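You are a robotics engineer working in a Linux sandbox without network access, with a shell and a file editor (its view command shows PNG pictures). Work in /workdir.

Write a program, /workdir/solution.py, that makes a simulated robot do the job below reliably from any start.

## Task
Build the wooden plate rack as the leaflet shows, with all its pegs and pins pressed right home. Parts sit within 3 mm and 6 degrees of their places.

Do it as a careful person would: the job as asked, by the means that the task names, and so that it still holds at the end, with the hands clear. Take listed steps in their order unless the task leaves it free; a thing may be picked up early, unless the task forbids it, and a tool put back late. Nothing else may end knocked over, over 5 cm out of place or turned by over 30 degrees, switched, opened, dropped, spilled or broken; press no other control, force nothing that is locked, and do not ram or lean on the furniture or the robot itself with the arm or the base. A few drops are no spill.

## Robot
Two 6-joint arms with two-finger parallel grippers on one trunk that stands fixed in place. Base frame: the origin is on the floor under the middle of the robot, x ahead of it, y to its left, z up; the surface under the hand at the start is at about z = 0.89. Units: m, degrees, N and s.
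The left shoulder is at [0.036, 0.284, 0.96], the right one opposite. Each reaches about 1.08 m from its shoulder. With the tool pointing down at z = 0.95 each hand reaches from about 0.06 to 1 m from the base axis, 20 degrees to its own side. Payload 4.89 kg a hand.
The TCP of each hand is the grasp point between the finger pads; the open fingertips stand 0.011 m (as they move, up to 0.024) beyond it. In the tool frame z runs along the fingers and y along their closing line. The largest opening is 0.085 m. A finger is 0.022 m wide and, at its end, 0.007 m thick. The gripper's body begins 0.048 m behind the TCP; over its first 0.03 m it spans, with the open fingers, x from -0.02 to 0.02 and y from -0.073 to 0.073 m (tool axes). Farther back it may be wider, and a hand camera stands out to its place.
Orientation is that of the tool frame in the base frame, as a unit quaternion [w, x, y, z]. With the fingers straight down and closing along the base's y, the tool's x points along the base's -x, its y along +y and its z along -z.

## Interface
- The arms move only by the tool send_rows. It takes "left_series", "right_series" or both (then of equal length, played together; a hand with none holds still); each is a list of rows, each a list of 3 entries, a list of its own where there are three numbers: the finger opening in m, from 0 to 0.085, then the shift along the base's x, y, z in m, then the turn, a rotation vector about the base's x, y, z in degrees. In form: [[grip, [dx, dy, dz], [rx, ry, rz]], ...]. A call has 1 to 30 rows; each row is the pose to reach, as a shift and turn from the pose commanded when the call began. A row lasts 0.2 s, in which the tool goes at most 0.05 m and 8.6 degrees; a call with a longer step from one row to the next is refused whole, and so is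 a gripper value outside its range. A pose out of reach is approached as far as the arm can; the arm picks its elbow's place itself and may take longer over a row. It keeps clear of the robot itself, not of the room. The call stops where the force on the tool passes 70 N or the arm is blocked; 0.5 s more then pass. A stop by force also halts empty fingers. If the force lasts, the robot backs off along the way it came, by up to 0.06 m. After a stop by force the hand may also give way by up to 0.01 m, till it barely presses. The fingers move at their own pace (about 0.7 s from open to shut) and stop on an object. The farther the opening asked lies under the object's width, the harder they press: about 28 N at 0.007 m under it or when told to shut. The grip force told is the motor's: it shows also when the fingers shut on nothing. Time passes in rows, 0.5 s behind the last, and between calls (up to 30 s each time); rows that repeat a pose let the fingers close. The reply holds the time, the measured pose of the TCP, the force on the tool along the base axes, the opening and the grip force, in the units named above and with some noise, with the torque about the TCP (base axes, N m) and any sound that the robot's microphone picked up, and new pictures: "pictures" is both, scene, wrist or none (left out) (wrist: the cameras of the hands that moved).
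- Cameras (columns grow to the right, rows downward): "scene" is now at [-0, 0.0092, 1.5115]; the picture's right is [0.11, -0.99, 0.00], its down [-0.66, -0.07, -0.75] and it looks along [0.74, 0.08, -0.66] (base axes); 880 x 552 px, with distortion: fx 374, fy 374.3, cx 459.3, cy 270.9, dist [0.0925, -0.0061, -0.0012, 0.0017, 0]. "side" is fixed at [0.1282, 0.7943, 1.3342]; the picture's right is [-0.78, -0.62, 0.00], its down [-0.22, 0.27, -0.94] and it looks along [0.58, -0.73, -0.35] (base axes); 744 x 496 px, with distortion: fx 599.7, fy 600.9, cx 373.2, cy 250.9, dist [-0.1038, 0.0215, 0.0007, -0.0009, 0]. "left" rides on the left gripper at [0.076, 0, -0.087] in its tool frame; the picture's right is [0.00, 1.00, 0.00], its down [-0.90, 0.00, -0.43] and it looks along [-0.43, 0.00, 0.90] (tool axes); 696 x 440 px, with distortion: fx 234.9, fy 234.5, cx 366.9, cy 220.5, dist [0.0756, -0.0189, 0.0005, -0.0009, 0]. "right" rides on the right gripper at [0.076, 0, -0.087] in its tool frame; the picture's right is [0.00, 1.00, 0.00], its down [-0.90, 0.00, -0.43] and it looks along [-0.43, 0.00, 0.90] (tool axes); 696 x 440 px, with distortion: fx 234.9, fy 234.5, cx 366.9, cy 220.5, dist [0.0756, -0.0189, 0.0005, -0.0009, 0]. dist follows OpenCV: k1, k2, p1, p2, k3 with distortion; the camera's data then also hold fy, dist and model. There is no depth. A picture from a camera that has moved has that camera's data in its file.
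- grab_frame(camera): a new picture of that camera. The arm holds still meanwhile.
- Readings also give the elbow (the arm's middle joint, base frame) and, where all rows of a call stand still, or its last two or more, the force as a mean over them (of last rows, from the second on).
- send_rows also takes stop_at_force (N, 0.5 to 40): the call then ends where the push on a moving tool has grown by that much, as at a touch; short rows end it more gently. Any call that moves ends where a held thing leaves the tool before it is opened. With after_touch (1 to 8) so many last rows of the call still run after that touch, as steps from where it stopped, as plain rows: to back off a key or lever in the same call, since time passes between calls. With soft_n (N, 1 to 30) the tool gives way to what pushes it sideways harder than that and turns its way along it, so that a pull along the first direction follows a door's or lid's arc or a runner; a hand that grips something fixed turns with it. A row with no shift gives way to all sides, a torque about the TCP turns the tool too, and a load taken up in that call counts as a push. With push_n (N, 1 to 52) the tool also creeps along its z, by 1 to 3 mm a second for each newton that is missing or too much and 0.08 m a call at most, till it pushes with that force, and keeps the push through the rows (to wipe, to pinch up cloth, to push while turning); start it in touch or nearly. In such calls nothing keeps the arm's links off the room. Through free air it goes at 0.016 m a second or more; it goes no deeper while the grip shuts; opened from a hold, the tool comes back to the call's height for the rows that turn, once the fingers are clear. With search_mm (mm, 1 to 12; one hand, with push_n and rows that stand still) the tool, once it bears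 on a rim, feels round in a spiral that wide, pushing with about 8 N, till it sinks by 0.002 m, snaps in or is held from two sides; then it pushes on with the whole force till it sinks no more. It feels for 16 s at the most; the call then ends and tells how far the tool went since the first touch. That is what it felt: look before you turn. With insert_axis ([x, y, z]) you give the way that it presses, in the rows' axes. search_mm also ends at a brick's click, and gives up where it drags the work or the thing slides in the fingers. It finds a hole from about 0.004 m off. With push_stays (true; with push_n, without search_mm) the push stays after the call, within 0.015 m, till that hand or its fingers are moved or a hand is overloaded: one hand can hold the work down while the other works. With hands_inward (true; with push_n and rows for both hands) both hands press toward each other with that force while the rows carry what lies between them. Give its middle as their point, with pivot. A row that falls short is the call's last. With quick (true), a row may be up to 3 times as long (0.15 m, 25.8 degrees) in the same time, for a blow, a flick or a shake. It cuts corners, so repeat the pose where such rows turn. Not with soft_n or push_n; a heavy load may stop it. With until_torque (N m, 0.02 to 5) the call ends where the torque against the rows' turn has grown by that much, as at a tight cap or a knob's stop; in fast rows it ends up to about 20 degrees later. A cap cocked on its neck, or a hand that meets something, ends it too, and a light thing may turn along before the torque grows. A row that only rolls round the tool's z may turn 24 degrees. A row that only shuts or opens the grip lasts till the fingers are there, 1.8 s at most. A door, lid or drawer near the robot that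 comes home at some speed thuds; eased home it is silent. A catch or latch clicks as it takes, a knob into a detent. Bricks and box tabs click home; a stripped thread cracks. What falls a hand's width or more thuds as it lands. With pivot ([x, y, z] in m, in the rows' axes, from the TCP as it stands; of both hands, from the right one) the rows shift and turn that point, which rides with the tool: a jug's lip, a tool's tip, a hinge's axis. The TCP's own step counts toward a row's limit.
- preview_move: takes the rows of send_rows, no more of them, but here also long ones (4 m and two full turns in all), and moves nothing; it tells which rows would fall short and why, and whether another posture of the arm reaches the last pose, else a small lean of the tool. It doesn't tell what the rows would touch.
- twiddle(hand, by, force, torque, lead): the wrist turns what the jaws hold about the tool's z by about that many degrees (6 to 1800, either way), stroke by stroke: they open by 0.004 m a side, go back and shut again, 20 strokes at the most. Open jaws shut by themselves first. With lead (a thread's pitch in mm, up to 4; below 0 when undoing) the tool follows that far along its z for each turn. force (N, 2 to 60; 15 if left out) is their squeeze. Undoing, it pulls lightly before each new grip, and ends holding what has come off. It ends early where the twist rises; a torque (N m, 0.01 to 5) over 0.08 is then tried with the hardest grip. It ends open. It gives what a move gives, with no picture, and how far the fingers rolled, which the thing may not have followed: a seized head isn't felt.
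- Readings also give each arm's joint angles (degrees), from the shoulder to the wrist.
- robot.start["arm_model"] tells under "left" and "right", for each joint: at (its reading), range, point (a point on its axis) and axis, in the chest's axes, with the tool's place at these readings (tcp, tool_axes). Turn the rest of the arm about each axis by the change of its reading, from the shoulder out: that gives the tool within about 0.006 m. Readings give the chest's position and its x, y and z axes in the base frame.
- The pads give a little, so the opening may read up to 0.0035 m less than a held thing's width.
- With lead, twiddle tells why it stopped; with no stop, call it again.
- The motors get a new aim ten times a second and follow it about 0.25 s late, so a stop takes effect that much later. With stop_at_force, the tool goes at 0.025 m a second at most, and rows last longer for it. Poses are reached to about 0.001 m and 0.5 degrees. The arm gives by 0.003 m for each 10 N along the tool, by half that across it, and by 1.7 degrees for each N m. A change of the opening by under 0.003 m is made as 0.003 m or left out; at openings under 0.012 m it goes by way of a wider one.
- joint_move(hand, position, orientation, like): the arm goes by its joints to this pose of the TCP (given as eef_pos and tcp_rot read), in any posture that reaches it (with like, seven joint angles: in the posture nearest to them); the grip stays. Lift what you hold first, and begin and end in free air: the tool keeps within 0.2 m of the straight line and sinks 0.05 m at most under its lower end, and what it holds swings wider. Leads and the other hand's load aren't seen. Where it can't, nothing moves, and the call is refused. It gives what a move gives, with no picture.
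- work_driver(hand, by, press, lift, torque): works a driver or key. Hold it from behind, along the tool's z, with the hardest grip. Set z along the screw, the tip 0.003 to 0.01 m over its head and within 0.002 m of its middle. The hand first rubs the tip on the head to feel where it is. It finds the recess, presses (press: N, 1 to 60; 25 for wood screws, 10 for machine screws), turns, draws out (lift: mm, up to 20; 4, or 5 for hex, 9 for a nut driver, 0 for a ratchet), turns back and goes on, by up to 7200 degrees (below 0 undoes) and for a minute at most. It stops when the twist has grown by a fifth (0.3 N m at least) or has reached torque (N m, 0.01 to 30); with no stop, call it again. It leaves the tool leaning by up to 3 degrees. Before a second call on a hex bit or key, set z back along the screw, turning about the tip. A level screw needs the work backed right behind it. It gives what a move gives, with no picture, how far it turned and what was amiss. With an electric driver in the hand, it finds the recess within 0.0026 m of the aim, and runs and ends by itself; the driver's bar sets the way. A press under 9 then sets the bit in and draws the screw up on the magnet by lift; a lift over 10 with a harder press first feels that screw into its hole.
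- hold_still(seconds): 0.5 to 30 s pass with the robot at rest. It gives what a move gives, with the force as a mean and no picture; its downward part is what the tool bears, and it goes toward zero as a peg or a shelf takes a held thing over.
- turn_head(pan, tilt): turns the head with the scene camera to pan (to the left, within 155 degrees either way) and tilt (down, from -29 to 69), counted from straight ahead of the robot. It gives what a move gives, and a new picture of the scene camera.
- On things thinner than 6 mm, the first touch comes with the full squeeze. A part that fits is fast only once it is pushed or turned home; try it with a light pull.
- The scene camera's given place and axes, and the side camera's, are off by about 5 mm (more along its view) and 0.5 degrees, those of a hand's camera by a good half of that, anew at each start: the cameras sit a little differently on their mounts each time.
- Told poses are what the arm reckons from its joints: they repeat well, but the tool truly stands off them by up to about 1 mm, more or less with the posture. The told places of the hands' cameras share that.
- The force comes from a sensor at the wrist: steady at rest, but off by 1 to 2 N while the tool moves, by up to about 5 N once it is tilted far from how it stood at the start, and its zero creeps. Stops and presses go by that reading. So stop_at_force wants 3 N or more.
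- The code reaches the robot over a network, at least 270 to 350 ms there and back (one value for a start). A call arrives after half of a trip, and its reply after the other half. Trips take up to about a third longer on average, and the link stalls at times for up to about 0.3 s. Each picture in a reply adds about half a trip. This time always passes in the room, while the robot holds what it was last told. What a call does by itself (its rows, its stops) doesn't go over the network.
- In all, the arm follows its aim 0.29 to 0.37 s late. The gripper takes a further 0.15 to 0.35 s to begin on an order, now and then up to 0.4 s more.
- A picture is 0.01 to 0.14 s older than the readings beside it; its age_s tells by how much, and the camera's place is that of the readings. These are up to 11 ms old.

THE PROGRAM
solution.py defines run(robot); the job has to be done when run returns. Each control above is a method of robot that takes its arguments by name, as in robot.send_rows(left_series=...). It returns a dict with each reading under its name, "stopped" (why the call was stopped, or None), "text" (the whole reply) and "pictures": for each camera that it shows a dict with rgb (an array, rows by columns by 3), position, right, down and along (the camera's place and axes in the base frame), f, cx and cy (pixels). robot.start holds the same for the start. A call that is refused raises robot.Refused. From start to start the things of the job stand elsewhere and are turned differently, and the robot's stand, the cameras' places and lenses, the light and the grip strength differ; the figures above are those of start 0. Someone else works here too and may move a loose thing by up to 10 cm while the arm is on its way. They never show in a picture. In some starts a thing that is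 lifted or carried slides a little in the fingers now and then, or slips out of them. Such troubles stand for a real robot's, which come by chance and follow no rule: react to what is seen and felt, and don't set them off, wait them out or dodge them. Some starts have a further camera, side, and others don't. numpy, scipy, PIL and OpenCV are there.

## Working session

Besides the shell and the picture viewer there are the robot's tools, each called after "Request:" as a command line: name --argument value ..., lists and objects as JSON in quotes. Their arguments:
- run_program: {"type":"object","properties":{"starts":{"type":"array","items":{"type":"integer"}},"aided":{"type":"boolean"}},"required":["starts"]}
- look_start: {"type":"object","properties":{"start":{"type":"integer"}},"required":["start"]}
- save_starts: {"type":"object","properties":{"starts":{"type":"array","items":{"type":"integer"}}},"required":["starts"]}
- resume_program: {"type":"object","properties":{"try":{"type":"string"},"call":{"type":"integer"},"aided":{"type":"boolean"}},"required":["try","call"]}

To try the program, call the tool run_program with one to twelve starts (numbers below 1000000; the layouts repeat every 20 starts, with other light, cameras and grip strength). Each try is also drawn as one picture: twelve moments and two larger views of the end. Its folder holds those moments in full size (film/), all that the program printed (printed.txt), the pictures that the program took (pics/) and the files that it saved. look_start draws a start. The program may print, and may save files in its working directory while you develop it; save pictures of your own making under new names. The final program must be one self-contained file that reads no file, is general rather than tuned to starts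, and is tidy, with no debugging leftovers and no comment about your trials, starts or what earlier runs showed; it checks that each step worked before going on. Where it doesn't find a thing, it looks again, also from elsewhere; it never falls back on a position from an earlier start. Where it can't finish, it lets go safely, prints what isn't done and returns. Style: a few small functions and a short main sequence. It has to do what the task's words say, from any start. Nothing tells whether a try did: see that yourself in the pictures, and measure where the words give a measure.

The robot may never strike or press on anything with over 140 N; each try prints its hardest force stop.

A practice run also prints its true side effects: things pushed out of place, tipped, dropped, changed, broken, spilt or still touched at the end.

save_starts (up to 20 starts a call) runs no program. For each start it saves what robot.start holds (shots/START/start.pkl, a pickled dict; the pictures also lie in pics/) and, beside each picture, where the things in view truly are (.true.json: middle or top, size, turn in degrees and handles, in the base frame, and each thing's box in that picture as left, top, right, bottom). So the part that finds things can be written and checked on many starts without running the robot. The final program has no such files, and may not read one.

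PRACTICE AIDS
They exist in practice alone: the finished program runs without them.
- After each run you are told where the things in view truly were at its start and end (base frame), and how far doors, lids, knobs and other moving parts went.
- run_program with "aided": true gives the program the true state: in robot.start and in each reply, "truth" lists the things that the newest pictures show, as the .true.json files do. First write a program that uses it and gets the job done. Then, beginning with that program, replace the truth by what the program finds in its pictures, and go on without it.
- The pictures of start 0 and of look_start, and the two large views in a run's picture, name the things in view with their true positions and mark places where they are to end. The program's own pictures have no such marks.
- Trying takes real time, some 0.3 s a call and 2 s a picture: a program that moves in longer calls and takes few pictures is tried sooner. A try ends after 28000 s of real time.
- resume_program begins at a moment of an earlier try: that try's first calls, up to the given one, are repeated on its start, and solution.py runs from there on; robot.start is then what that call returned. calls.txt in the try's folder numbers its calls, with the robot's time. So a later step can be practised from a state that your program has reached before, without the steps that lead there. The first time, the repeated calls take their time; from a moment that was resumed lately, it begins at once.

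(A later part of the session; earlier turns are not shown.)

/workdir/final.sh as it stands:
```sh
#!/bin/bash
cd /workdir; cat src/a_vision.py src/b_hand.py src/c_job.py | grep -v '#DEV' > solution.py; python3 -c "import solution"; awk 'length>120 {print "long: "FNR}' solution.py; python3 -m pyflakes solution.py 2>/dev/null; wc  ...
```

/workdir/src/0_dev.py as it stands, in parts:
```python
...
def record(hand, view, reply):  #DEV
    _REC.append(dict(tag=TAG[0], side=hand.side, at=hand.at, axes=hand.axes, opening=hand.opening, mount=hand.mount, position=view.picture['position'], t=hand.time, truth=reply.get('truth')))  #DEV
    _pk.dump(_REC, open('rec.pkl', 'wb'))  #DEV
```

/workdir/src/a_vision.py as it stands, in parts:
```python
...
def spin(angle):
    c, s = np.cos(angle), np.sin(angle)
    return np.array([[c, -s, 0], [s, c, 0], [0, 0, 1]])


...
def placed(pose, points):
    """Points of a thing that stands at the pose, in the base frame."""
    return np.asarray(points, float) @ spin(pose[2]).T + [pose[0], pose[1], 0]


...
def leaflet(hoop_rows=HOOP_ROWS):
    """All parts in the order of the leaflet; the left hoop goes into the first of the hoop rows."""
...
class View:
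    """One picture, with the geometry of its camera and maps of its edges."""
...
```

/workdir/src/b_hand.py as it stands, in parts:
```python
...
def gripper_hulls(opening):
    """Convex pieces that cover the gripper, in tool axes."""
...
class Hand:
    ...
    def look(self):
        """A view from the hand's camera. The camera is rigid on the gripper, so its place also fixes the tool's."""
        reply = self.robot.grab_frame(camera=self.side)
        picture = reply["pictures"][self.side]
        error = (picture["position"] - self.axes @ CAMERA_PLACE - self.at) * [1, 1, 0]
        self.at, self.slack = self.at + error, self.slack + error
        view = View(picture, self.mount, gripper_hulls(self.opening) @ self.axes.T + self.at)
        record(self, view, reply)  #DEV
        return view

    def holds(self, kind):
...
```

```bash
cd /workdir && grep -n -B2 -A3 "view = View(picture" src/b_hand.py && python3 - <<'E'
import re
p='src/b_hand.py'
s=open(p).read()
i=s.index("        view = View(picture")
j=s.index("        return view\n",i)
print(s[i:j])
E
cat src/0_dev.py
```

```text
88-        error = (picture["position"] - self.axes @ CAMERA_PLACE - self.at) * [1, 1, 0]
89-        self.at, self.slack = self.at + error, self.slack + error
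90:        view = View(picture, self.mount, gripper_hulls(self.opening) @ self.axes.T + self.at)
91-        record(self, view, reply)  #DEV
92-        return view
93-
        view = View(picture, self.mount, gripper_hulls(self.opening) @ self.axes.T + self.at)
        record(self, view, reply)  #DEV

import pickle as _pk  #DEV
_REC = []  #DEV
TAG = ['']  #DEV
def log(*a): print(*a, file=open('log.txt', 'a'), flush=True)  #DEV
def mm(v): return (np.asarray(v) * 1e3).round(1).tolist()  #DEV
def record(hand, view, reply):  #DEV
    _REC.append(dict(tag=TAG[0], side=hand.side, at=hand.at, axes=hand.axes, opening=hand.opening, mount=hand.mount, position=view.picture['position'], t=hand.time, truth=reply.get('truth')))  #DEV
    _pk.dump(_REC, open('rec.pkl', 'wb'))  #DEV
```

```bash
cd /workdir && python3 - <<'E'
p='src/b_hand.py'
s=open(p).read()
s=s.replace("""        view = View(picture, self.mount, gripper_hulls(self.opening) @ self.axes.T + self.at)
        record(self, view, reply)  #DEV
        return view
""","""        record(self, View(picture), reply)  #DEV
        return View(picture, self.mount, gripper_hulls(self.opening) @ self.axes.T + self.at)
""")
open(p,'w').write(s)
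E
./final.sh; grep -n "log(\|TAG\|mm(\|record(\|open(\|DEV\|truth" solution.py; md5sum solution.py; cp solution.py keep_v10_final.py
```

```text
987 solution.py
e4c91d4859cbff0be0d8344dba32a635  solution.py
```

Request:
run_program --starts '[96,97,98,99,100,101,102,103,104,105,106,107]'

```text
start 96: the program ran to its end; ended at 991 s after 499 calls; force stops 0; side effects: none; picture: runs/036_start96/film.png
truly, at the start (base frame, m): plate rack board middle [0.631, 0.137, 0.902], turned 155.0 degrees; steel hoop middle [0.751, 0.429, 0.952], turned -5.0 degrees; steel hoop middle [0.76, -0.195, 0.951], turned 0.0 degrees; steel spoon pot middle [0.748, -0.33, 0.941], turned -90.0 degrees; long peg middle [0.605, 0.508, 0.951], turned -95.0 degrees; long peg middle [0.599, 0.442, 0.951], turned -95.0 degrees; long peg middle [0.594, 0.376, 0.951], turned -95.0 degrees; long peg middle [0.682, 0.501, 0.951], turned -95.0 degrees; long peg middle [0.676, 0.435, 0.951], turned -95.0 degrees; long peg middle [0.67, 0.37, 0.951], turned -95.0 degrees; short peg middle [0.608, -0.134, 0.929], turned -90.0 degrees; short peg middle [0.608, -0.2, 0.929], turned -90.0 degrees; short peg middle [0.608, -0.266, 0.929], turned -90.0 degrees; short peg middle [0.685, -0.134, 0.929], turned -90.0 degrees; green-tipped pin middle [0.685, -0.2, 0.946], turned -90.0 degrees; green-tipped pin middle [0.685, -0.266, 0.946], turned -90.0 degrees
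truly, at the end (base frame, m): plate rack board middle [0.616, 0.126, 0.902], turned 156.0 degrees; steel hoop middle [0.764, 0.06, 0.957], turned -24.0 degrees; steel hoop middle [0.557, 0.152, 0.957], turned -24.0 degrees; steel spoon pot middle [0.484, 0.148, 0.946], turned -114.0 degrees; long peg middle [0.749, 0.116, 0.956], turned -114.0 degrees; long peg middle [0.712, 0.034, 0.956], turned -114.0 degrees; long peg middle [0.714, 0.132, 0.956], turned -114.0 degrees; long peg middle [0.677, 0.05, 0.956], turned -82.0 degrees; long peg middle [0.679, 0.147, 0.956], turned -114.0 degrees; long peg middle [0.643, 0.065, 0.956], turned -114.0 degrees; short peg middle [0.645, 0.163, 0.934], turned -114.0 degrees; short peg middle [0.608, 0.081, 0.934], turned -114.0 degrees; short peg middle [0.61, 0.178, 0.934], turned -117.0 degrees; short peg middle [0.573, 0.096, 0.934], turned -142.0 degrees; green-tipped pin middle [0.543, 0.216, 0.951], turned -115.0 degrees; green-tipped pin middle [0.498, 0.236, 0.951], turned -123.0 degrees
A spoon pot sits 7 mm off in the fingers; allowing for that.
The rack is built.

start 97: the program ran to its end; ended at 995 s after 493 calls; force stops 0; side effects: none; picture: runs/036_start97/film.png
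truly, at the start (base frame, m): plate rack board middle [0.519, 0.173, 0.902], turned 1.0 degrees; steel hoop middle [0.649, 0.455, 0.952], turned 2.0 degrees; steel hoop middle [0.66, -0.195, 0.951], turned 0.0 degrees; steel spoon pot middle [0.648, -0.33, 0.941], turned -90.0 degrees; long peg middle [0.495, 0.516, 0.951], turned -88.0 degrees; long peg middle [0.497, 0.45, 0.951], turned -88.0 degrees; long peg middle [0.499, 0.384, 0.951], turned -88.0 degrees; long peg middle [0.572, 0.518, 0.951], turned -88.0 degrees; long peg middle [0.574, 0.452, 0.951], turned -88.0 degrees; long peg middle [0.576, 0.386, 0.951], turned -88.0 degrees; short peg middle [0.508, -0.134, 0.929], turned -90.0 degrees; short peg middle [0.508, -0.2, 0.929], turned -90.0 degrees; short peg middle [0.508, -0.266, 0.929], turned -90.0 degrees; short peg middle [0.585, -0.134, 0.929], turned -90.0 degrees; green-tipped pin middle [0.585, -0.2, 0.946], turned -90.0 degrees; green-tipped pin middle [0.585, -0.266, 0.946], turned -90.0 degrees
truly, at the end (base frame, m): plate rack board middle [0.486, 0.138, 0.902], turned 1.0 degrees; steel hoop middle [0.55, 0.139, 0.957], turned -179.0 degrees; steel hoop middle [0.324, 0.134, 0.957], turned -179.0 degrees; steel spoon pot middle [0.613, 0.174, 0.946], turned -88.0 degrees; long peg middle [0.362, 0.09, 0.956], turned -89.0 degrees; long peg middle [0.36, 0.18, 0.956], turned -89.0 degrees; long peg middle [0.4, 0.091, 0.956], turned -89.0 degrees; long peg middle [0.398, 0.181, 0.956], turned -71.0 degrees; long peg middle [0.438, 0.092, 0.956], turned -89.0 degrees; long peg middle [0.436, 0.181, 0.956], turned -88.0 degrees; short peg middle [0.476, 0.092, 0.934], turned -117.0 degrees; short peg middle [0.474, 0.182, 0.934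], turned -115.0 degrees; short peg middle [0.514, 0.093, 0.934], turned -89.0 degrees; short peg middle [0.512, 0.183, 0.934], turned -89.0 degrees; green-tipped pin middle [0.591, 0.088, 0.951], turned -89.0 degrees; green-tipped pin middle [0.641, 0.089, 0.951], turned -88.0 degrees
A hoop sits 5 mm off in the fingers; allowing for that.
The rack is built.

start 98: the program ran to its end; ended at 1008 s after 498 calls; force stops 0; side effects: none; picture: runs/036_start98/film.png
truly, at the start (base frame, m): plate rack board middle [0.584, 0.024, 0.902], turned 155.0 degrees; steel hoop middle [0.71, 0.396, 0.952], turned 2.0 degrees; steel hoop middle [0.71, -0.245, 0.951], turned 0.0 degrees; steel spoon pot middle [0.698, -0.38, 0.941], turned -90.0 degrees; long peg middle [0.556, 0.458, 0.951], turned -88.0 degrees; long peg middle [0.558, 0.392, 0.951], turned -88.0 degrees; long peg middle [0.56, 0.326, 0.951], turned -88.0 degrees; long peg middle [0.633, 0.46, 0.951], turned -88.0 degrees; long peg middle [0.635, 0.394, 0.951], turned -88.0 degrees; long peg middle [0.637, 0.328, 0.951], turned -88.0 degrees; short peg middle [0.558, -0.184, 0.929], turned -90.0 degrees; short peg middle [0.558, -0.25, 0.929], turned -90.0 degrees; short peg middle [0.558, -0.316, 0.929], turned -90.0 degrees; short peg middle [0.635, -0.184, 0.929], turned -90.0 degrees; green-tipped pin middle [0.635, -0.25, 0.946], turned -90.0 degrees; green-tipped pin middle [0.635, -0.316, 0.946], turned -90.0 degrees
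truly, at the end (base frame, m): plate rack board middle [0.566, 0.037, 0.902], turned 154.0 degrees; steel hoop middle [0.712, -0.034, 0.957], turned -26.0 degrees; steel hoop middle [0.508, 0.065, 0.957], turned -26.0 degrees; steel spoon pot middle [0.436, 0.063, 0.946], turned -115.0 degrees; long peg middle [0.698, 0.022, 0.956], turned -115.0 degrees; long peg middle [0.659, -0.058, 0.956], turned -116.0 degrees; long peg middle [0.664, 0.039, 0.956], turned -116.0 degrees; long peg middle [0.624, -0.042, 0.956], turned -116.0 degrees; long peg middle [0.63, 0.056, 0.956], turned -116.0 degrees; long peg middle [0.59, -0.025, 0.956], turned -116.0 degrees; short peg middle [0.596, 0.072, 0.934], turned -116.0 degrees; short peg middle [0.556, -0.008, 0.934], turned -116.0 degrees; short peg middle [0.561, 0.089, 0.934], turned -116.0 degrees; short peg middle [0.522, 0.008, 0.934], turned -116.0 degrees; green-tipped pin middle [0.496, 0.128, 0.951], turned -116.0 degrees; green-tipped pin middle [0.451, 0.151, 0.951], turned -116.0 degrees
The rack is built.

start 99: the program ran to its end; ended at 987 s after 486 calls; force stops 0; side effects: none; picture: runs/036_start99/film.png
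truly, at the start (base frame, m): plate rack board middle [0.604, 0.059, 0.902], turned -87.0 degrees; steel hoop middle [0.688, 0.373, 0.952], turned -5.0 degrees; steel hoop middle [0.71, -0.245, 0.951], turned 0.0 degrees; steel spoon pot middle [0.698, -0.38, 0.941], turned -90.0 degrees; long peg middle [0.543, 0.453, 0.951], turned -95.0 degrees; long peg middle [0.537, 0.388, 0.951], turned -95.0 degrees; long peg middle [0.531, 0.322, 0.951], turned -95.0 degrees; long peg middle [0.62, 0.446, 0.951], turned -95.0 degrees; long peg middle [0.614, 0.38, 0.951], turned -95.0 degrees; long peg middle [0.607, 0.315, 0.951], turned -95.0 degrees; short peg middle [0.558, -0.184, 0.929], turned -90.0 degrees; short peg middle [0.558, -0.25, 0.929], turned -90.0 degrees; short peg middle [0.558, -0.316, 0.929], turned -90.0 degrees; short peg middle [0.635, -0.184, 0.929], turned -90.0 degrees; green-tipped pin middle [0.635, -0.25, 0.946], turned -90.0 degrees; green-tipped pin middle [0.635, -0.316, 0.946], turned -90.0 degrees
truly, at the end (base frame, m): plate rack board middle [0.604, 0.059, 0.902], turned -87.0 degrees; steel hoop middle [0.597, 0.221, 0.957], turned -87.0 degrees; steel hoop middle [0.607, -0.005, 0.957], turned -87.0 degrees; steel spoon pot middle [0.645, -0.067, 0.946], turned -177.0 degrees; long peg middle [0.554, 0.182, 0.956], turned -177.0 degrees; long peg middle [0.644, 0.186, 0.956], turned -178.0 degrees; long peg middle [0.556, 0.144, 0.956], turned -178.0 degrees; long peg middle [0.646, 0.148, 0.956], turned -177.0 degrees; long peg middle [0.557, 0.106, 0.956], turned -178.0 degrees; long peg middle [0.647, 0.11, 0.956], turned -178.0 degrees; short peg middle [0.559, 0.068, 0.934], turned -177.0 degrees; short peg middle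 [0.649, 0.072, 0.934], turned -178.0 degrees; short peg middle [0.561, 0.03, 0.934], turned -177.0 degrees; short peg middle [0.651, 0.034, 0.934], turned -177.0 degrees; green-tipped pin middle [0.557, -0.047, 0.951], turned -178.0 degrees; green-tipped pin middle [0.559, -0.096, 0.951], turned -177.0 degrees
The rack is built.

start 100: the program ran to its end; ended at 1002 s after 498 calls; force stops 0; side effects: none; picture: runs/036_start100/film.png
truly, at the start (base frame, m): plate rack board middle [0.68, 0.107, 0.902], turned -13.0 degrees; steel hoop middle [0.785, 0.433, 0.952], turned -6.0 degrees; steel hoop middle [0.81, -0.195, 0.951], turned 0.0 degrees; steel spoon pot middle [0.798, -0.33, 0.941], turned -90.0 degrees; long peg middle [0.64, 0.514, 0.951], turned -96.0 degrees; long peg middle [0.633, 0.448, 0.951], turned -96.0 degrees; long peg middle [0.627, 0.382, 0.951], turned -96.0 degrees; long peg middle [0.717, 0.506, 0.951], turned -96.0 degrees; long peg middle [0.71, 0.44, 0.951], turned -96.0 degrees; long peg middle [0.703, 0.375, 0.951], turned -96.0 degrees; short peg middle [0.658, -0.134, 0.929], turned -90.0 degrees; short peg middle [0.658, -0.2, 0.929], turned -90.0 degrees; short peg middle [0.658, -0.266, 0.929], turned -90.0 degrees; short peg middle [0.735, -0.134, 0.929], turned -90.0 degrees; green-tipped pin middle [0.735, -0.2, 0.946], turned -90.0 degrees; green-tipped pin middle [0.735, -0.266, 0.946], turned -90.0 degrees
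truly, at the end (base frame, m): plate rack board middle [0.582, 0.054, 0.902], turned -13.0 degrees; steel hoop middle [0.644, 0.04, 0.957], turned -13.0 degrees; steel hoop middle [0.424, 0.09, 0.957], turned -13.0 degrees; steel spoon pot middle [0.714, 0.06, 0.946], turned -103.0 degrees; long peg middle [0.45, 0.039, 0.956], turned -102.0 degrees; long peg middle [0.47, 0.126, 0.956], turned -103.0 degrees; long peg middle [0.487, 0.03, 0.956], turned -102.0 degrees; long peg middle [0.507, 0.118, 0.956], turned -103.0 degrees; long peg middle [0.524, 0.022, 0.956], turned -103.0 degrees; long peg middle [0.544, 0.109, 0.956], turned -103.0 degrees; short peg middle [0.561, 0.013, 0.934], turned -103.0 degrees; short peg middle [0.581, 0.101, 0.934], turned -104.0 degrees; short peg middle [0.598, 0.005, 0.934], turned -103.0 degrees; short peg middle [0.618, 0.092, 0.934], turned -104.0 degrees; green-tipped pin middle [0.67, -0.019, 0.951], turned -100.0 degrees; green-tipped pin middle [0.719, -0.03, 0.951], turned -103.0 degrees
The rack is built.

start 101: the program ran to its end; ended at 1035 s after 491 calls; force stops 0; side effects: none; picture: runs/036_start101/film.png
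truly, at the start (base frame, m): plate rack board middle [0.505, 0.096, 0.902], turned -16.0 degrees; steel hoop middle [0.63, 0.409, 0.952], turned -11.0 degrees; steel hoop middle [0.66, -0.195, 0.951], turned 0.0 degrees; steel spoon pot middle [0.648, -0.33, 0.941], turned -90.0 degrees; long peg middle [0.494, 0.504, 0.951], turned -101.0 degrees; long peg middle [0.481, 0.439, 0.951], turned -101.0 degrees; long peg middle [0.468, 0.374, 0.951], turned -101.0 degrees; long peg middle [0.57, 0.489, 0.951], turned -101.0 degrees; long peg middle [0.557, 0.424, 0.951], turned -101.0 degrees; long peg middle [0.544, 0.359, 0.951], turned -101.0 degrees; short peg middle [0.508, -0.134, 0.929], turned -90.0 degrees; short peg middle [0.508, -0.2, 0.929], turned -90.0 degrees; short peg middle [0.508, -0.266, 0.929], turned -90.0 degrees; short peg middle [0.585, -0.134, 0.929], turned -90.0 degrees; green-tipped pin middle [0.585, -0.2, 0.946], turned -90.0 degrees; green-tipped pin middle [0.585, -0.266, 0.946], turned -90.0 degrees
truly, at the end (base frame, m): plate rack board middle [0.505, 0.096, 0.902], turned -16.0 degrees; steel hoop middle [0.566, 0.078, 0.957], turned -16.0 degrees; steel hoop middle [0.349, 0.14, 0.957], turned -16.0 degrees; steel spoon pot middle [0.636, 0.093, 0.946], turned -106.0 degrees; long peg middle [0.372, 0.087, 0.956], turned -106.0 degrees; long peg middle [0.397, 0.174, 0.956], turned -106.0 degrees; long peg middle [0.409, 0.077, 0.956], turned -107.0 degrees; long peg middle [0.434, 0.163, 0.956], turned -106.0 degrees; long peg middle [0.445, 0.066, 0.956], turned -119.0 degrees; long peg middle [0.47, 0.153, 0.956], turned -107.0 degrees; short peg middle [0.482, 0.055, 0.934], turned -106.0 degrees; short peg middle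 [0.507, 0.142, 0.934], turned -107.0 degrees; short peg middle [0.518, 0.045, 0.934], turned -106.0 degrees; short peg middle [0.543, 0.131, 0.934], turned -106.0 degrees; green-tipped pin middle [0.589, 0.017, 0.951], turned -107.0 degrees; green-tipped pin middle [0.637, 0.003, 0.951], turned -123.0 degrees
A hoop sits 8 mm off in the fingers; allowing for that.
The rack is built.

start 102: the program ran to its end; ended at 1003 s after 505 calls; force stops 0; side effects: none; picture: runs/036_start102/film.png
truly, at the start (base frame, m): plate rack board middle [0.609, -0.042, 0.902], turned -166.0 degrees; steel hoop middle [0.74, 0.26, 0.952], turned -14.0 degrees; steel hoop middle [0.76, -0.345, 0.951], turned 0.0 degrees; steel spoon pot middle [0.748, -0.48, 0.941], turned -90.0 degrees; long peg middle [0.608, 0.36, 0.951], turned -104.0 degrees; long peg middle [0.593, 0.296, 0.951], turned -104.0 degrees; long peg middle [0.577, 0.232, 0.951], turned -104.0 degrees; long peg middle [0.683, 0.342, 0.951], turned -104.0 degrees; long peg middle [0.667, 0.278, 0.951], turned -104.0 degrees; long peg middle [0.652, 0.214, 0.951], turned -104.0 degrees; short peg middle [0.608, -0.284, 0.929], turned -90.0 degrees; short peg middle [0.608, -0.35, 0.929], turned -90.0 degrees; short peg middle [0.608, -0.416, 0.929], turned -90.0 degrees; short peg middle [0.685, -0.284, 0.929], turned -90.0 degrees; green-tipped pin middle [0.685, -0.35, 0.946], turned -90.0 degrees; green-tipped pin middle [0.685, -0.416, 0.946], turned -90.0 degrees
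truly, at the end (base frame, m): plate rack board middle [0.583, -0.031, 0.902], turned -168.0 degrees; steel hoop middle [0.741, 0.003, 0.957], turned -168.0 degrees; steel hoop middle [0.52, -0.044, 0.957], turned -168.0 degrees; steel spoon pot middle [0.464, -0.092, 0.946], turned -77.0 degrees; long peg middle [0.696, 0.039, 0.956], turned -78.0 degrees; long peg middle [0.714, -0.049, 0.956], turned -55.0 degrees; long peg middle [0.658, 0.032, 0.956], turned -78.0 degrees; long peg middle [0.677, -0.056, 0.956], turned -78.0 degrees; long peg middle [0.621, 0.024, 0.956], turned -78.0 degrees; long peg middle [0.64, -0.064, 0.956], turned -53.0 degrees; short peg middle [0.584, 0.016, 0.934], turned -78.0 degrees; short peg middle [0.603, -0.072, 0.934], turned -78.0 degrees; short peg middle [0.547, 0.008, 0.934], turned -78.0 degrees; short peg middle [0.566, -0.08, 0.934], turned -78.0 degrees; green-tipped pin middle [0.471, -0.001, 0.951], turned -78.0 degrees; green-tipped pin middle [0.422, -0.012, 0.951], turned -101.0 degrees
The rack is built.

start 103: the program ran to its end; ended at 1026 s after 505 calls; force stops 0; side effects: none; picture: runs/036_start103/film.png
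truly, at the start (base frame, m): plate rack board middle [0.592, -0.051, 0.902], turned -173.0 degrees; steel hoop middle [0.732, 0.36, 0.952], turned 9.0 degrees; steel hoop middle [0.76, -0.295, 0.951], turned 0.0 degrees; steel spoon pot middle [0.748, -0.43, 0.941], turned -90.0 degrees; long peg middle [0.572, 0.402, 0.951], turned -81.0 degrees; long peg middle [0.582, 0.337, 0.951], turned -81.0 degrees; long peg middle [0.592, 0.272, 0.951], turned -81.0 degrees; long peg middle [0.648, 0.414, 0.951], turned -81.0 degrees; long peg middle [0.658, 0.349, 0.951], turned -81.0 degrees; long peg middle [0.668, 0.283, 0.951], turned -81.0 degrees; short peg middle [0.608, -0.234, 0.929], turned -90.0 degrees; short peg middle [0.608, -0.3, 0.929], turned -90.0 degrees; short peg middle [0.608, -0.366, 0.929], turned -90.0 degrees; short peg middle [0.685, -0.234, 0.929], turned -90.0 degrees; green-tipped pin middle [0.685, -0.3, 0.946], turned -90.0 degrees; green-tipped pin middle [0.685, -0.366, 0.946], turned -90.0 degrees
truly, at the end (base frame, m): plate rack board middle [0.561, -0.029, 0.902], turned -179.0 degrees; steel hoop middle [0.723, -0.025, 0.957], turned -179.0 degrees; steel hoop middle [0.497, -0.031, 0.957], turned -179.0 degrees; steel spoon pot middle [0.433, -0.067, 0.946], turned -88.0 degrees; long peg middle [0.685, 0.019, 0.956], turned -88.0 degrees; long peg middle [0.687, -0.071, 0.956], turned -89.0 degrees; long peg middle [0.647, 0.018, 0.956], turned -88.0 degrees; long peg middle [0.649, -0.072, 0.956], turned -88.0 degrees; long peg middle [0.609, 0.017, 0.956], turned -89.0 degrees; long peg middle [0.611, -0.073, 0.956], turned -89.0 degrees; short peg middle [0.571, 0.016, 0.934], turned -89.0 degrees; short peg middle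 [0.573, -0.074, 0.934], turned -88.0 degrees; short peg middle [0.532, 0.015, 0.934], turned -87.0 degrees; short peg middle [0.535, -0.075, 0.934], turned -88.0 degrees; green-tipped pin middle [0.456, 0.02, 0.951], turned -89.0 degrees; green-tipped pin middle [0.406, 0.019, 0.951], turned -89.0 degrees
The rack is built.

start 104: the program ran to its end; ended at 999 s after 487 calls; force stops 0; side effects: none; picture: runs/036_start104/film.png
truly, at the start (base frame, m): plate rack board middle [0.54, 0.097, 0.902], turned -14.0 degrees; steel hoop middle [0.683, 0.372, 0.952], turned -5.0 degrees; steel hoop middle [0.71, -0.245, 0.951], turned 0.0 degrees; steel spoon pot middle [0.698, -0.38, 0.941], turned -90.0 degrees; long peg middle [0.537, 0.45, 0.951], turned -95.0 degrees; long peg middle [0.531, 0.385, 0.951], turned -95.0 degrees; long peg middle [0.526, 0.319, 0.951], turned -95.0 degrees; long peg middle [0.613, 0.444, 0.951], turned -95.0 degrees; long peg middle [0.608, 0.378, 0.951], turned -95.0 degrees; long peg middle [0.603, 0.313, 0.951], turned -95.0 degrees; short peg middle [0.558, -0.184, 0.929], turned -90.0 degrees; short peg middle [0.558, -0.25, 0.929], turned -90.0 degrees; short peg middle [0.558, -0.316, 0.929], turned -90.0 degrees; short peg middle [0.635, -0.184, 0.929], turned -90.0 degrees; green-tipped pin middle [0.635, -0.25, 0.946], turned -90.0 degrees; green-tipped pin middle [0.635, -0.316, 0.946], turned -90.0 degrees
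truly, at the end (base frame, m): plate rack board middle [0.54, 0.097, 0.902], turned -14.0 degrees; steel hoop middle [0.603, 0.082, 0.957], turned -13.0 degrees; steel hoop middle [0.383, 0.135, 0.957], turned -14.0 degrees; steel spoon pot middle [0.672, 0.1, 0.946], turned -104.0 degrees; long peg middle [0.408, 0.083, 0.956], turned -103.0 degrees; long peg middle [0.429, 0.17, 0.956], turned -103.0 degrees; long peg middle [0.445, 0.074, 0.956], turned -104.0 degrees; long peg middle [0.466, 0.161, 0.956], turned -104.0 degrees; long peg middle [0.482, 0.065, 0.956], turned -104.0 degrees; long peg middle [0.503, 0.152, 0.956], turned -104.0 degrees; short peg middle [0.519, 0.056, 0.934], turned -104.0 degrees; short peg middle [0.54, 0.143, 0.934], turned -104.0 degrees; short peg middle [0.556, 0.047, 0.934], turned -104.0 degrees; short peg middle [0.577, 0.134, 0.934], turned -104.0 degrees; green-tipped pin middle [0.629, 0.022, 0.951], turned -103.0 degrees; green-tipped pin middle [0.678, 0.011, 0.951], turned -104.0 degrees
The rack is built.

start 105: the program ran to its end; ended at 1120 s after 536 calls; force stops 0; side effects: none; picture: runs/036_start105/film.png
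truly, at the start (base frame, m): plate rack board middle [0.495, 0.027, 0.902], turned 2.0 degrees; steel hoop middle [0.637, 0.348, 0.952], turned 2.0 degrees; steel hoop middle [0.66, -0.295, 0.951], turned 0.0 degrees; steel spoon pot middle [0.648, -0.43, 0.941], turned -90.0 degrees; long peg middle [0.483, 0.408, 0.951], turned -88.0 degrees; long peg middle [0.485, 0.342, 0.951], turned -88.0 degrees; long peg middle [0.488, 0.276, 0.951], turned -88.0 degrees; long peg middle [0.559, 0.411, 0.951], turned -88.0 degrees; long peg middle [0.562, 0.345, 0.951], turned -88.0 degrees; long peg middle [0.565, 0.279, 0.951], turned -88.0 degrees; short peg middle [0.508, -0.234, 0.929], turned -90.0 degrees; short peg middle [0.508, -0.3, 0.929], turned -90.0 degrees; short peg middle [0.508, -0.366, 0.929], turned -90.0 degrees; short peg middle [0.585, -0.234, 0.929], turned -90.0 degrees; green-tipped pin middle [0.585, -0.3, 0.946], turned -90.0 degrees; green-tipped pin middle [0.585, -0.366, 0.946], turned -90.0 degrees
truly, at the end (base frame, m): plate rack board middle [0.495, 0.027, 0.902], turned 2.0 degrees; steel hoop middle [0.559, 0.03, 0.957], turned -178.0 degrees; steel hoop middle [0.333, 0.02, 0.957], turned -178.0 degrees; steel spoon pot middle [0.621, 0.065, 0.946], turned -87.0 degrees; long peg middle [0.372, -0.023, 0.956], turned -88.0 degrees; long peg middle [0.368, 0.067, 0.956], turned -87.0 degrees; long peg middle [0.41, -0.022, 0.956], turned -88.0 degrees; long peg middle [0.406, 0.068, 0.956], turned -88.0 degrees; long peg middle [0.448, -0.02, 0.956], turned -73.0 degrees; long peg middle [0.444, 0.07, 0.956], turned -88.0 degrees; short peg middle [0.486, -0.019, 0.934], turned -99.0 degrees; short peg middle [0.482, 0.071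, 0.934], turned -88.0 degrees; short peg middle [0.524, -0.017, 0.934], turned -115.0 degrees; short peg middle [0.52, 0.073, 0.934], turned -114.0 degrees; green-tipped pin middle [0.6, -0.021, 0.951], turned -88.0 degrees; green-tipped pin middle [0.65, -0.019, 0.951], turned -88.0 degrees
A short peg is not in yet; trying again.
A short peg is neither in the hand nor upright on its tray; looking for it.
A hoop sits 8 mm off in the fingers; allowing for that.
A spoon pot is not in yet; trying again.
The rack is built.

start 106: the program ran to its end; ended at 1104 s after 521 calls; force stops 0; side effects: none; picture: runs/036_start106/film.png
truly, at the start (base frame, m): plate rack board middle [0.615, 0.158, 0.902], turned 8.0 degrees; steel hoop middle [0.698, 0.394, 0.952], turned 0.0 degrees; steel hoop middle [0.71, -0.245, 0.951], turned 0.0 degrees; steel spoon pot middle [0.698, -0.38, 0.941], turned -90.0 degrees; long peg middle [0.547, 0.461, 0.951], turned -90.0 degrees; long peg middle [0.546, 0.395, 0.951], turned -90.0 degrees; long peg middle [0.546, 0.329, 0.951], turned -90.0 degrees; long peg middle [0.624, 0.46, 0.951], turned -90.0 degrees; long peg middle [0.623, 0.394, 0.951], turned -90.0 degrees; long peg middle [0.623, 0.328, 0.951], turned -90.0 degrees; short peg middle [0.558, -0.184, 0.929], turned -90.0 degrees; short peg middle [0.558, -0.25, 0.929], turned -90.0 degrees; short peg middle [0.558, -0.316, 0.929], turned -90.0 degrees; short peg middle [0.635, -0.184, 0.929], turned -90.0 degrees; green-tipped pin middle [0.635, -0.25, 0.946], turned -90.0 degrees; green-tipped pin middle [0.635, -0.316, 0.946], turned -90.0 degrees
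truly, at the end (base frame, m): plate rack board middle [0.537, 0.078, 0.902], turned 8.0 degrees; steel hoop middle [0.6, 0.086, 0.957], turned -172.0 degrees; steel hoop middle [0.376, 0.056, 0.957], turned -172.0 degrees; steel spoon pot middle [0.658, 0.129, 0.946], turned -82.0 degrees; long peg middle [0.419, 0.016, 0.956], turned -110.0 degrees; long peg middle [0.407, 0.105, 0.956], turned -82.0 degrees; long peg middle [0.456, 0.021, 0.956], turned -81.0 degrees; long peg middle [0.444, 0.11, 0.956], turned -82.0 degrees; long peg middle [0.494, 0.026, 0.956], turned -97.0 degrees; long peg middle [0.482, 0.116, 0.956], turned -82.0 degrees; short peg middle [0.532, 0.031, 0.934], turned -110.0 degrees; short peg middle [0.52, 0.121, 0.934], turned -82.0 degrees; short peg middle [0.569, 0.037, 0.934], turned -56.0 degrees; short peg middle [0.557, 0.126, 0.934], turned -83.0 degrees; green-tipped pin middle [0.646, 0.04, 0.951], turned -82.0 degrees; green-tipped pin middle [0.696, 0.047, 0.951], turned -83.0 degrees
A long peg is not in yet; trying again.
A hoop sits 4 mm off in the fingers; allowing for that.
The rack is built.

start 107: the program ran to its end; ended at 973 s after 484 calls; force stops 0; side effects: none; picture: runs/036_start107/film.png
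truly, at the start (base frame, m): plate rack board middle [0.505, 0.09, 0.902], turned -9.0 degrees; steel hoop middle [0.644, 0.352, 0.952], turned -3.0 degrees; steel hoop middle [0.66, -0.245, 0.951], turned 0.0 degrees; steel spoon pot middle [0.648, -0.38, 0.941], turned -90.0 degrees; long peg middle [0.496, 0.425, 0.951], turned -93.0 degrees; long peg middle [0.492, 0.359, 0.951], turned -93.0 degrees; long peg middle [0.489, 0.293, 0.951], turned -93.0 degrees; long peg middle [0.573, 0.421, 0.951], turned -93.0 degrees; long peg middle [0.569, 0.355, 0.951], turned -93.0 degrees; long peg middle [0.566, 0.289, 0.951], turned -93.0 degrees; short peg middle [0.508, -0.184, 0.929], turned -90.0 degrees; short peg middle [0.508, -0.25, 0.929], turned -90.0 degrees; short peg middle [0.508, -0.316, 0.929], turned -90.0 degrees; short peg middle [0.585, -0.184, 0.929], turned -90.0 degrees; green-tipped pin middle [0.585, -0.25, 0.946], turned -90.0 degrees; green-tipped pin middle [0.585, -0.316, 0.946], turned -90.0 degrees
truly, at the end (base frame, m): plate rack board middle [0.505, 0.09, 0.902], turned -9.0 degrees; steel hoop middle [0.569, 0.079, 0.957], turned -9.0 degrees; steel hoop middle [0.345, 0.115, 0.957], turned -9.0 degrees; steel spoon pot middle [0.637, 0.103, 0.946], turned -99.0 degrees; long peg middle [0.375, 0.065, 0.956], turned -99.0 degrees; long peg middle [0.389, 0.154, 0.956], turned -98.0 degrees; long peg middle [0.412, 0.059, 0.956], turned -99.0 degrees; long peg middle [0.427, 0.148, 0.956], turned -99.0 degrees; long peg middle [0.45, 0.053, 0.956], turned -99.0 degrees; long peg middle [0.464, 0.142, 0.956], turned -99.0 degrees; short peg middle [0.488, 0.047, 0.934], turned -99.0 degrees; short peg middle [0.502, 0.136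, 0.934], turned -99.0 degrees; short peg middle [0.525, 0.041, 0.934], turned -99.0 degrees; short peg middle [0.539, 0.13, 0.934], turned -99.0 degrees; green-tipped pin middle [0.599, 0.023, 0.951], turned -99.0 degrees; green-tipped pin middle [0.648, 0.014, 0.951], turned -98.0 degrees
The rack is built.
```

```bash
cd /workdir && ls runs/036_start105 runs/036_start105/film; ls *.py; grep -n "left the tool\|thud" runs/036_start*/calls.txt | head -20; head -5 runs/036_start105/calls.txt
```

```text
runs/036_start105:
calls.txt
film
film.png
pics
printed.txt
solution.py

runs/036_start105/film:
00_0s.png
01_66s.png
02_113s.png
03_156s.png
04_235s.png
05_363s.png
06_523s.png
07_646s.png
08_758s.png
09_854s.png
10_998s.png
11_1120s.png
ba.py
dev.py
dr.py
gs.py
keep_v10_final.py
keep_v2.py
keep_v3.py
keep_v4.py
keep_v5.py
keep_v6.py
keep_v7.py
keep_v9.py
lean.py
lg.py
mot.py
rv.py
sheet.py
slips.py
solution.py
st.py
sub.py
t1.py
t10.py
t11.py
t12.py
t13.py
t2.py
t3.py
t4.py
t5.py
t6.py
t7.py
t8.py
t9.py
tum.py
tum2.py
tv.py
tw.py
1 3.1 s send_rows
2 5.7 s send_rows
3 7.1 s turn_head
4 20.3 s send_rows
5 20.6 s grab_frame
```

View /workdir/runs/036_start105/film.png

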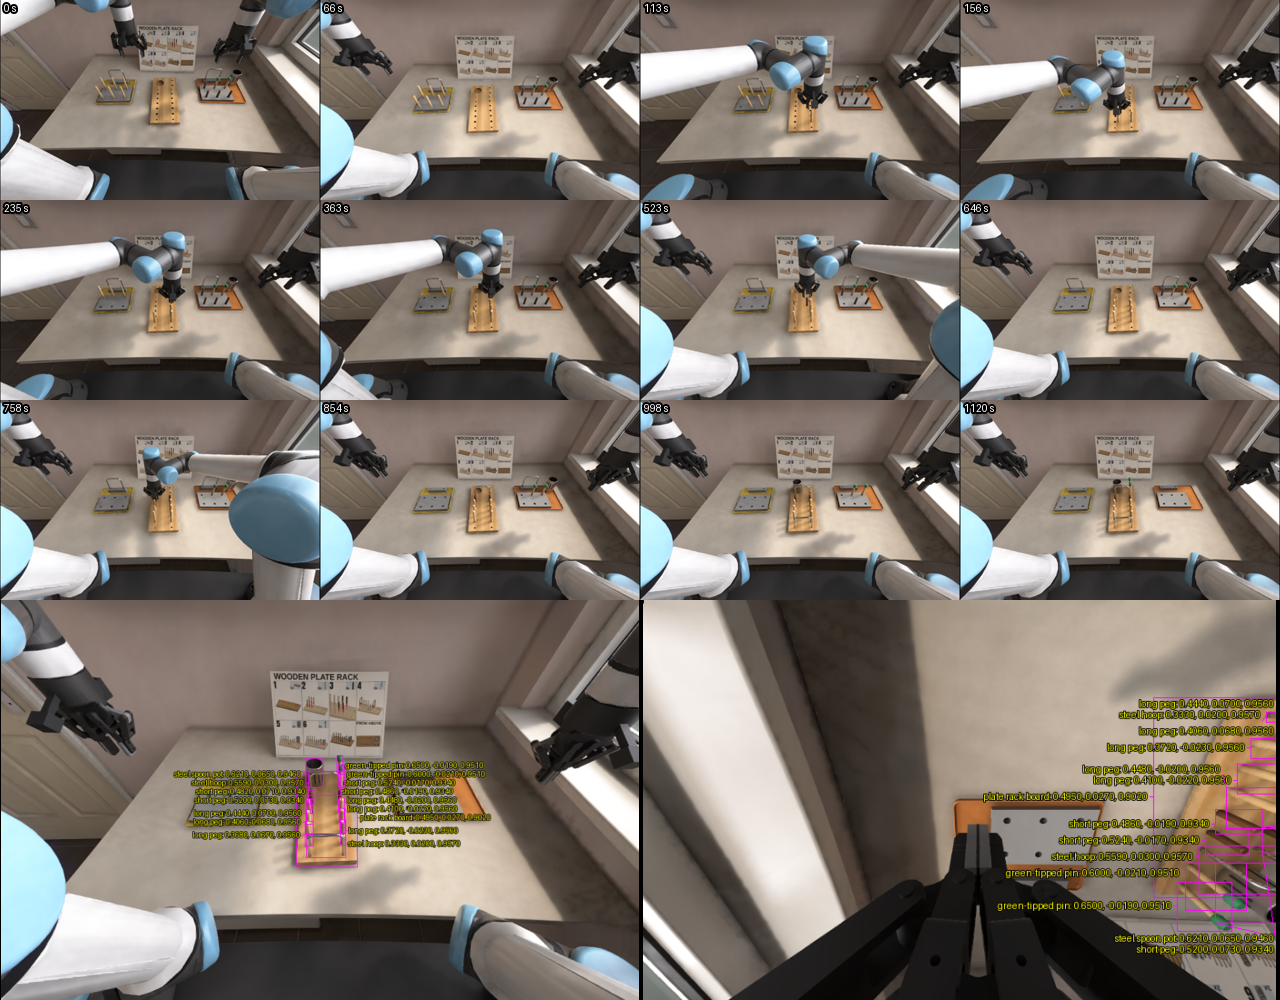

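View /workdir/runs/036_start106/film.png

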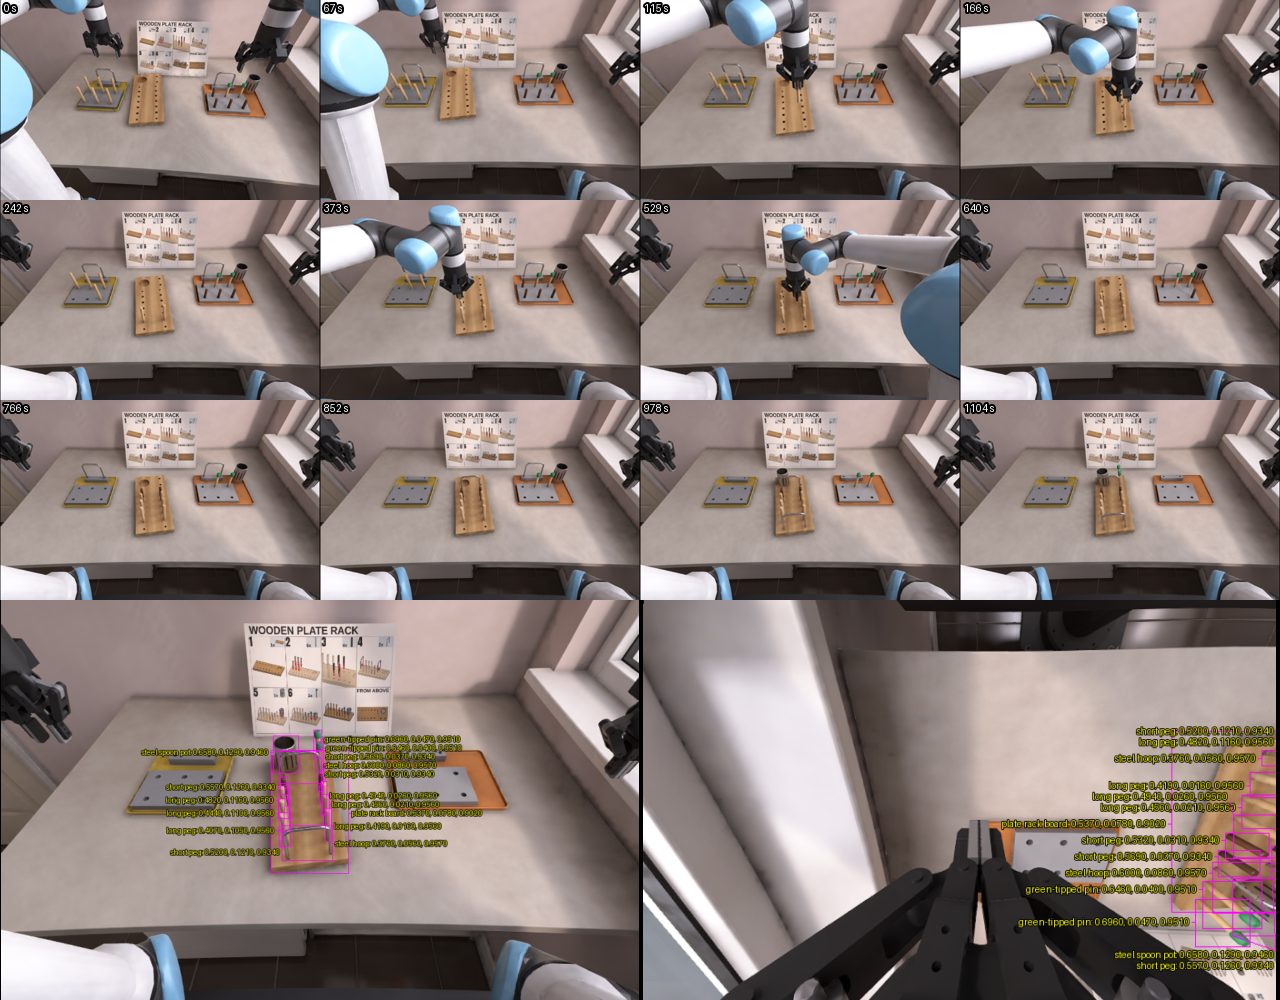

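```bash
cd /workdir && cat runs/036_start105/printed.txt; cat > /tmp/end.py <<'E'
import numpy as np, solution as S
D={
96:"0.616 0.126 156|.764 .06;.557 .152;.484 .148;.749 .116;.712 .034;.714 .132;.677 .05;.679 .147;.643 .065;.645 .163;.608 .081;.61 .178;.573 .096;.543 .216;.498 .236",
97:"0.486 0.138 1|.55 .139;.324 .134;.613 .174;.362 .09;.36 .18;.4 .091;.398 .181;.438 .092;.436 .181;.476 .092;.474 .182;.514 .093;.512 .183;.591 .088;.641 .089",
98:"0.566 0.037 154|.712 -.034;.508 .065;.436 .063;.698 .022;.659 -.058;.664 .039;.624 -.042;.63 .056;.59 -.025;.596 .072;.556 -.008;.561 .089;.522 .008;.496 .128;.451 .151",
99:"0.604 0.059 -87|.597 .221;.607 -.005;.645 -.067;.554 .182;.644 .186;.556 .144;.646 .148;.557 .106;.647 .11;.559 .068;.649 .072;.561 .03;.651 .034;.557 -.047;.559 -.096",
100:"0.582 0.054 -13|.644 .04;.424 .09;.714 .06;.45 .039;.47 .126;.487 .03;.507 .118;.524 .022;.544 .109;.561 .013;.581 .101;.598 .005;.618 .092;.67 -.019;.719 -.03",
101:"0.505 0.096 -16|.566 .078;.349 .14;.636 .093;.372 .087;.397 .174;.409 .077;.434 .163;.445 .066;.47 .153;.482 .055;.507 .142;.518 .045;.543 .131;.589 .017;.637 .003",
102:"0.583 -0.031 -168|.741 .003;.52 -.044;.464 -.092;.696 .039;.714 -.049;.658 .032;.677 -.056;.621 .024;.64 -.064;.584 .016;.603 -.072;.547 .008;.566 -.08;.471 -.001;.422 -.012",
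103:"0.561 -0.029 -179|.723 -.025;.497 -.031;.433 -.067;.685 .019;.687 -.071;.647 .018;.649 -.072;.609 .017;.611 -.073;.571 .016;.573 -.074;.532 .015;.535 -.075;.456 .02;.406 .019",
104:"0.54 0.097 -14|.603 .082;.383 .135;.672 .1;.408 .083;.429 .17;.445 .074;.466 .161;.482 .065;.503 .152;.519 .056;.54 .143;.556 .047;.577 .134;.629 .022;.678 .011",
105:"0.495 0.027 2|.559 .03;.333 .02;.621 .065;.372 -.023;.368 .067;.41 -.022;.406 .068;.448 -.02;.444 .07;.486 -.019;.482 .071;.524 -.017;.52 .073;.6 -.021;.65 -.019",
106:"0.537 0.078 8|.6 .086;.376 .056;.658 .129;.419 .016;.407 .105;.456 .021;.444 .11;.494 .026;.482 .116;.532 .031;.52 .121;.569 .037;.557 .126;.646 .04;.696 .047",
107:"0.505 0.09 -9|.569 .079;.345 .115;.637 .103;.375 .065;.389 .154;.412 .059;.427 .148;.45 .053;.464 .142;.488 .047;.502 .136;.525 .041;.539 .13;.599 .023;.648 .014",
}
kinds=[S.HOOP]*2+[S.POT]+[S.LONG_PEG]*6+[S.SHORT_PEG]*4+[S.PIN]*2
for k,v in D.items():
    b,p=v.split('|'); b=np.array(b.split(),float); P=np.array([q.split() for q in p.split(';')],float)
    best=None
    for da in np.arange(-.5,.51,.05):   # the told turn is rounded to a degree
        pose=(b[0],b[1],np.radians(b[2]+da))
        e=[min(np.linalg.norm(S.placed(pose,[*s.seat,0])[:2]-q) for s in S.leaflet() if s.kind is kd) for q,kd in zip(P,kinds)]
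        if best is None or np.mean(np.square(e))<np.mean(np.square(best)): best=e
    print(k,'worst %.1f mm'%(1e3*max(best)))
E
python3 /tmp/end.py 2>&1 || PYTHONPATH=/workdir python3 /tmp/end.py; ls runs/036_start105/pics | wc -l; cat sheet.py
```

```text
A short peg is not in yet; trying again.
A short peg is neither in the hand nor upright on its tray; looking for it.
A hoop sits 8 mm off in the fingers; allowing for that.
A spoon pot is not in yet; trying again.
The rack is built.
96 worst 0.7 mm
97 worst 1.5 mm
98 worst 0.9 mm
99 worst 1.9 mm
100 worst 2.0 mm
101 worst 2.4 mm
102 worst 0.9 mm
103 worst 0.9 mm
104 worst 1.4 mm
105 worst 2.0 mm
106 worst 2.2 mm
107 worst 1.2 mm
238
import cv2,glob,numpy as np,json,sys
run,a,b=sys.argv[1],int(sys.argv[2]),int(sys.argv[3])
sel=[f for f in sorted(glob.glob(f'runs/{run}/pics/*.png')) if a<=int(f.split('/')[-1][:3])<=b]
ims=[]
for f in sel:
    im=cv2.resize(cv2.imread(f),(522,330)); cv2.putText(im,f[-14:],(5,20),0,0.6,(0,255,255),2); ims.append(im); print(f[-14:],json.load(open(f[:-4]+'.json'))['position'])
ims+= [ims[0]*0]*(-len(ims)%3)
cv2.imwrite('/tmp/v.png',np.vstack([np.hstack(ims[k:k+3]) for k in range(0,len(ims),3)]))
```

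```bash
cd /workdir && cat >> /tmp/end.py <<'E'
print('residuals in the board frame (u,v) mm; pose fitted to the pegs and pins')
from scipy.optimize import least_squares
for k,v in D.items():
    b,p=v.split('|'); b=np.array(b.split(),float); P=np.array([q.split() for q in p.split(';')],float)
    pose=np.array([b[0],b[1],np.radians(b[2])])
    seats=np.array([min((s.seat for s in S.leaflet() if s.kind is kd),key=lambda s:np.linalg.norm(S.placed(pose,[*s,0])[:2]-q)) for q,kd in zip(P,kinds)])
    f=lambda x:(S.placed(x,np.c_[seats,np.zeros(15)])[:,:2]-P)
    x=least_squares(lambda x:f(x)[3:].ravel(),pose).x
    r=-f(x)@S.spin(x[2])[:2,:2]*1e3
    print(k,'board diff',((x-pose)[:2]*1e3).round(1),'hoops',r[0].round(1),r[1].round(1),'pot',r[2].round(1),'pegs max %.1f'%np.linalg.norm(r[3:],axis=1).max())
E
PYTHONPATH=/workdir python3 /tmp/end.py | tail -13; ls runs/036_start105/pics | tr '\n' ' '
```

```text
000_left.json 000_left.png 000_right.json 000_right.png 000_scene.json 000_scene.png 000_side.json 000_side.png 004_scene.json 004_scene.png 007_right.json 007_right.png 009_right.json 009_right.png 012_right.json 012_right.png 014_right.json 014_right.png 018_left.json 018_left.png 021_left.json 021_left.png 023_left.json 023_left.png 026_left.json 026_left.png 029_scene.json 029_scene.png 031_left.json 031_left.png 034_left.json 034_left.png 041_left.json 041_left.png 046_left.json 046_left.png 049_left.json 049_left.png 069_scene.json 069_scene.png 071_left.json 071_left.png 073_left.json 073_left.png 080_left.json 080_left.png 084_left.json 084_left.png 088_left.json 088_left.png 106_scene.json 106_scene.png 108_left.json 108_left.png 110_left.json 110_left.png 116_left.json 116_left.png 121_left.json 121_left.png 124_left.json 124_left.png 141_scene.json 141_scene.png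 143_left.json 143_left.png 145_left.json 145_left.png 151_left.json 151_left.png 155_left.json 155_left.png 159_left.json 159_left.png 175_scene.json 175_scene.png 177_left.json 177_left.png 179_left.json 179_left.png 185_left.json 185_left.png 189_left.json 189_left.png 192_left.json 192_left.png 209_scene.json 209_scene.png 211_left.json 211_left.png 213_left.json 213_left.png 218_left.json 218_left.png 223_left.json 223_left.png 226_left.json 226_left.png 242_scene.json 242_scene.png 244_right.json 244_right.png 246_right.json 246_right.png 251_right.json 251_right.png 261_right.json 261_right.png 263_right.json 263_right.png 265_scene.json 265_scene.png 267_left.json 267_left.png 269_left.json 269_left.png 271_left.json 271_left.png 274_left.json 274_left.png 276_left.json 276_left.png 278_left.json 278_left.png 290_right.json 290_right.png 294_right.json 294_right.png 298_right.json 298_right.png 314_scene.json 314_scene.png 316_right.json 316_right.png 318_right.json 318_right.png 323_right.json 323_right.png 327_right.json 327_right.png 330_right.json 330_right.png 346_scene.json 346_scene.png 348_right.json 348_right.png 350_right.json 350_right.png 355_right.json 355_right.png 359_right.json 359_right.png 362_right.json 362_right.png 379_scene.json 379_scene.png 381_right.json 381_right.png 383_right.json 383_right.png 388_right.json 388_right.png 392_right.json 392_right.png 395_right.json 395_right.png 411_scene.json 411_scene.png 413_left.json 413_left.png 415_left.json 415_left.png 420_left.json 420_left.png 424_left.json 424_left.png 427_left.json 427_left.png 441_left.json 441_left.png 447_left.json 447_left.png 449_scene.json 449_scene.png 451_right.json 451_right.png 453_right.json 453_right.png 458_right.json 458_right.png 462_right.json 462_right.png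 465_right.json 465_right.png 479_right.json 479_right.png 481_scene.json 481_scene.png 483_right.json 483_right.png 485_right.json 485_right.png 491_right.json 491_right.png 493_right.json 493_right.png 495_right.json 495_right.png 500_right.json 500_right.png 505_right.json 505_right.png 508_right.json 508_right.png 521_scene.json 521_scene.png 523_right.json 523_right.png 525_right.json 525_right.png 530_right.json 530_right.png 534_right.json 534_right.png 537_right.json 537_right.png 553_scene.json 553_scene.png 555_right.json 555_right.png 557_right.json 557_right.png 562_right.json 562_right.png 566_right.json 566_right.png 569_right.json 569_right.png Traceback (most recent call last):
  File "/tmp/end.py", line 1, in <module>
    import numpy as np, solution as S
  File "/workdir/solution.py", line 11, in <module>
    import cv2
ModuleNotFoundError: No module named 'cv2'
```

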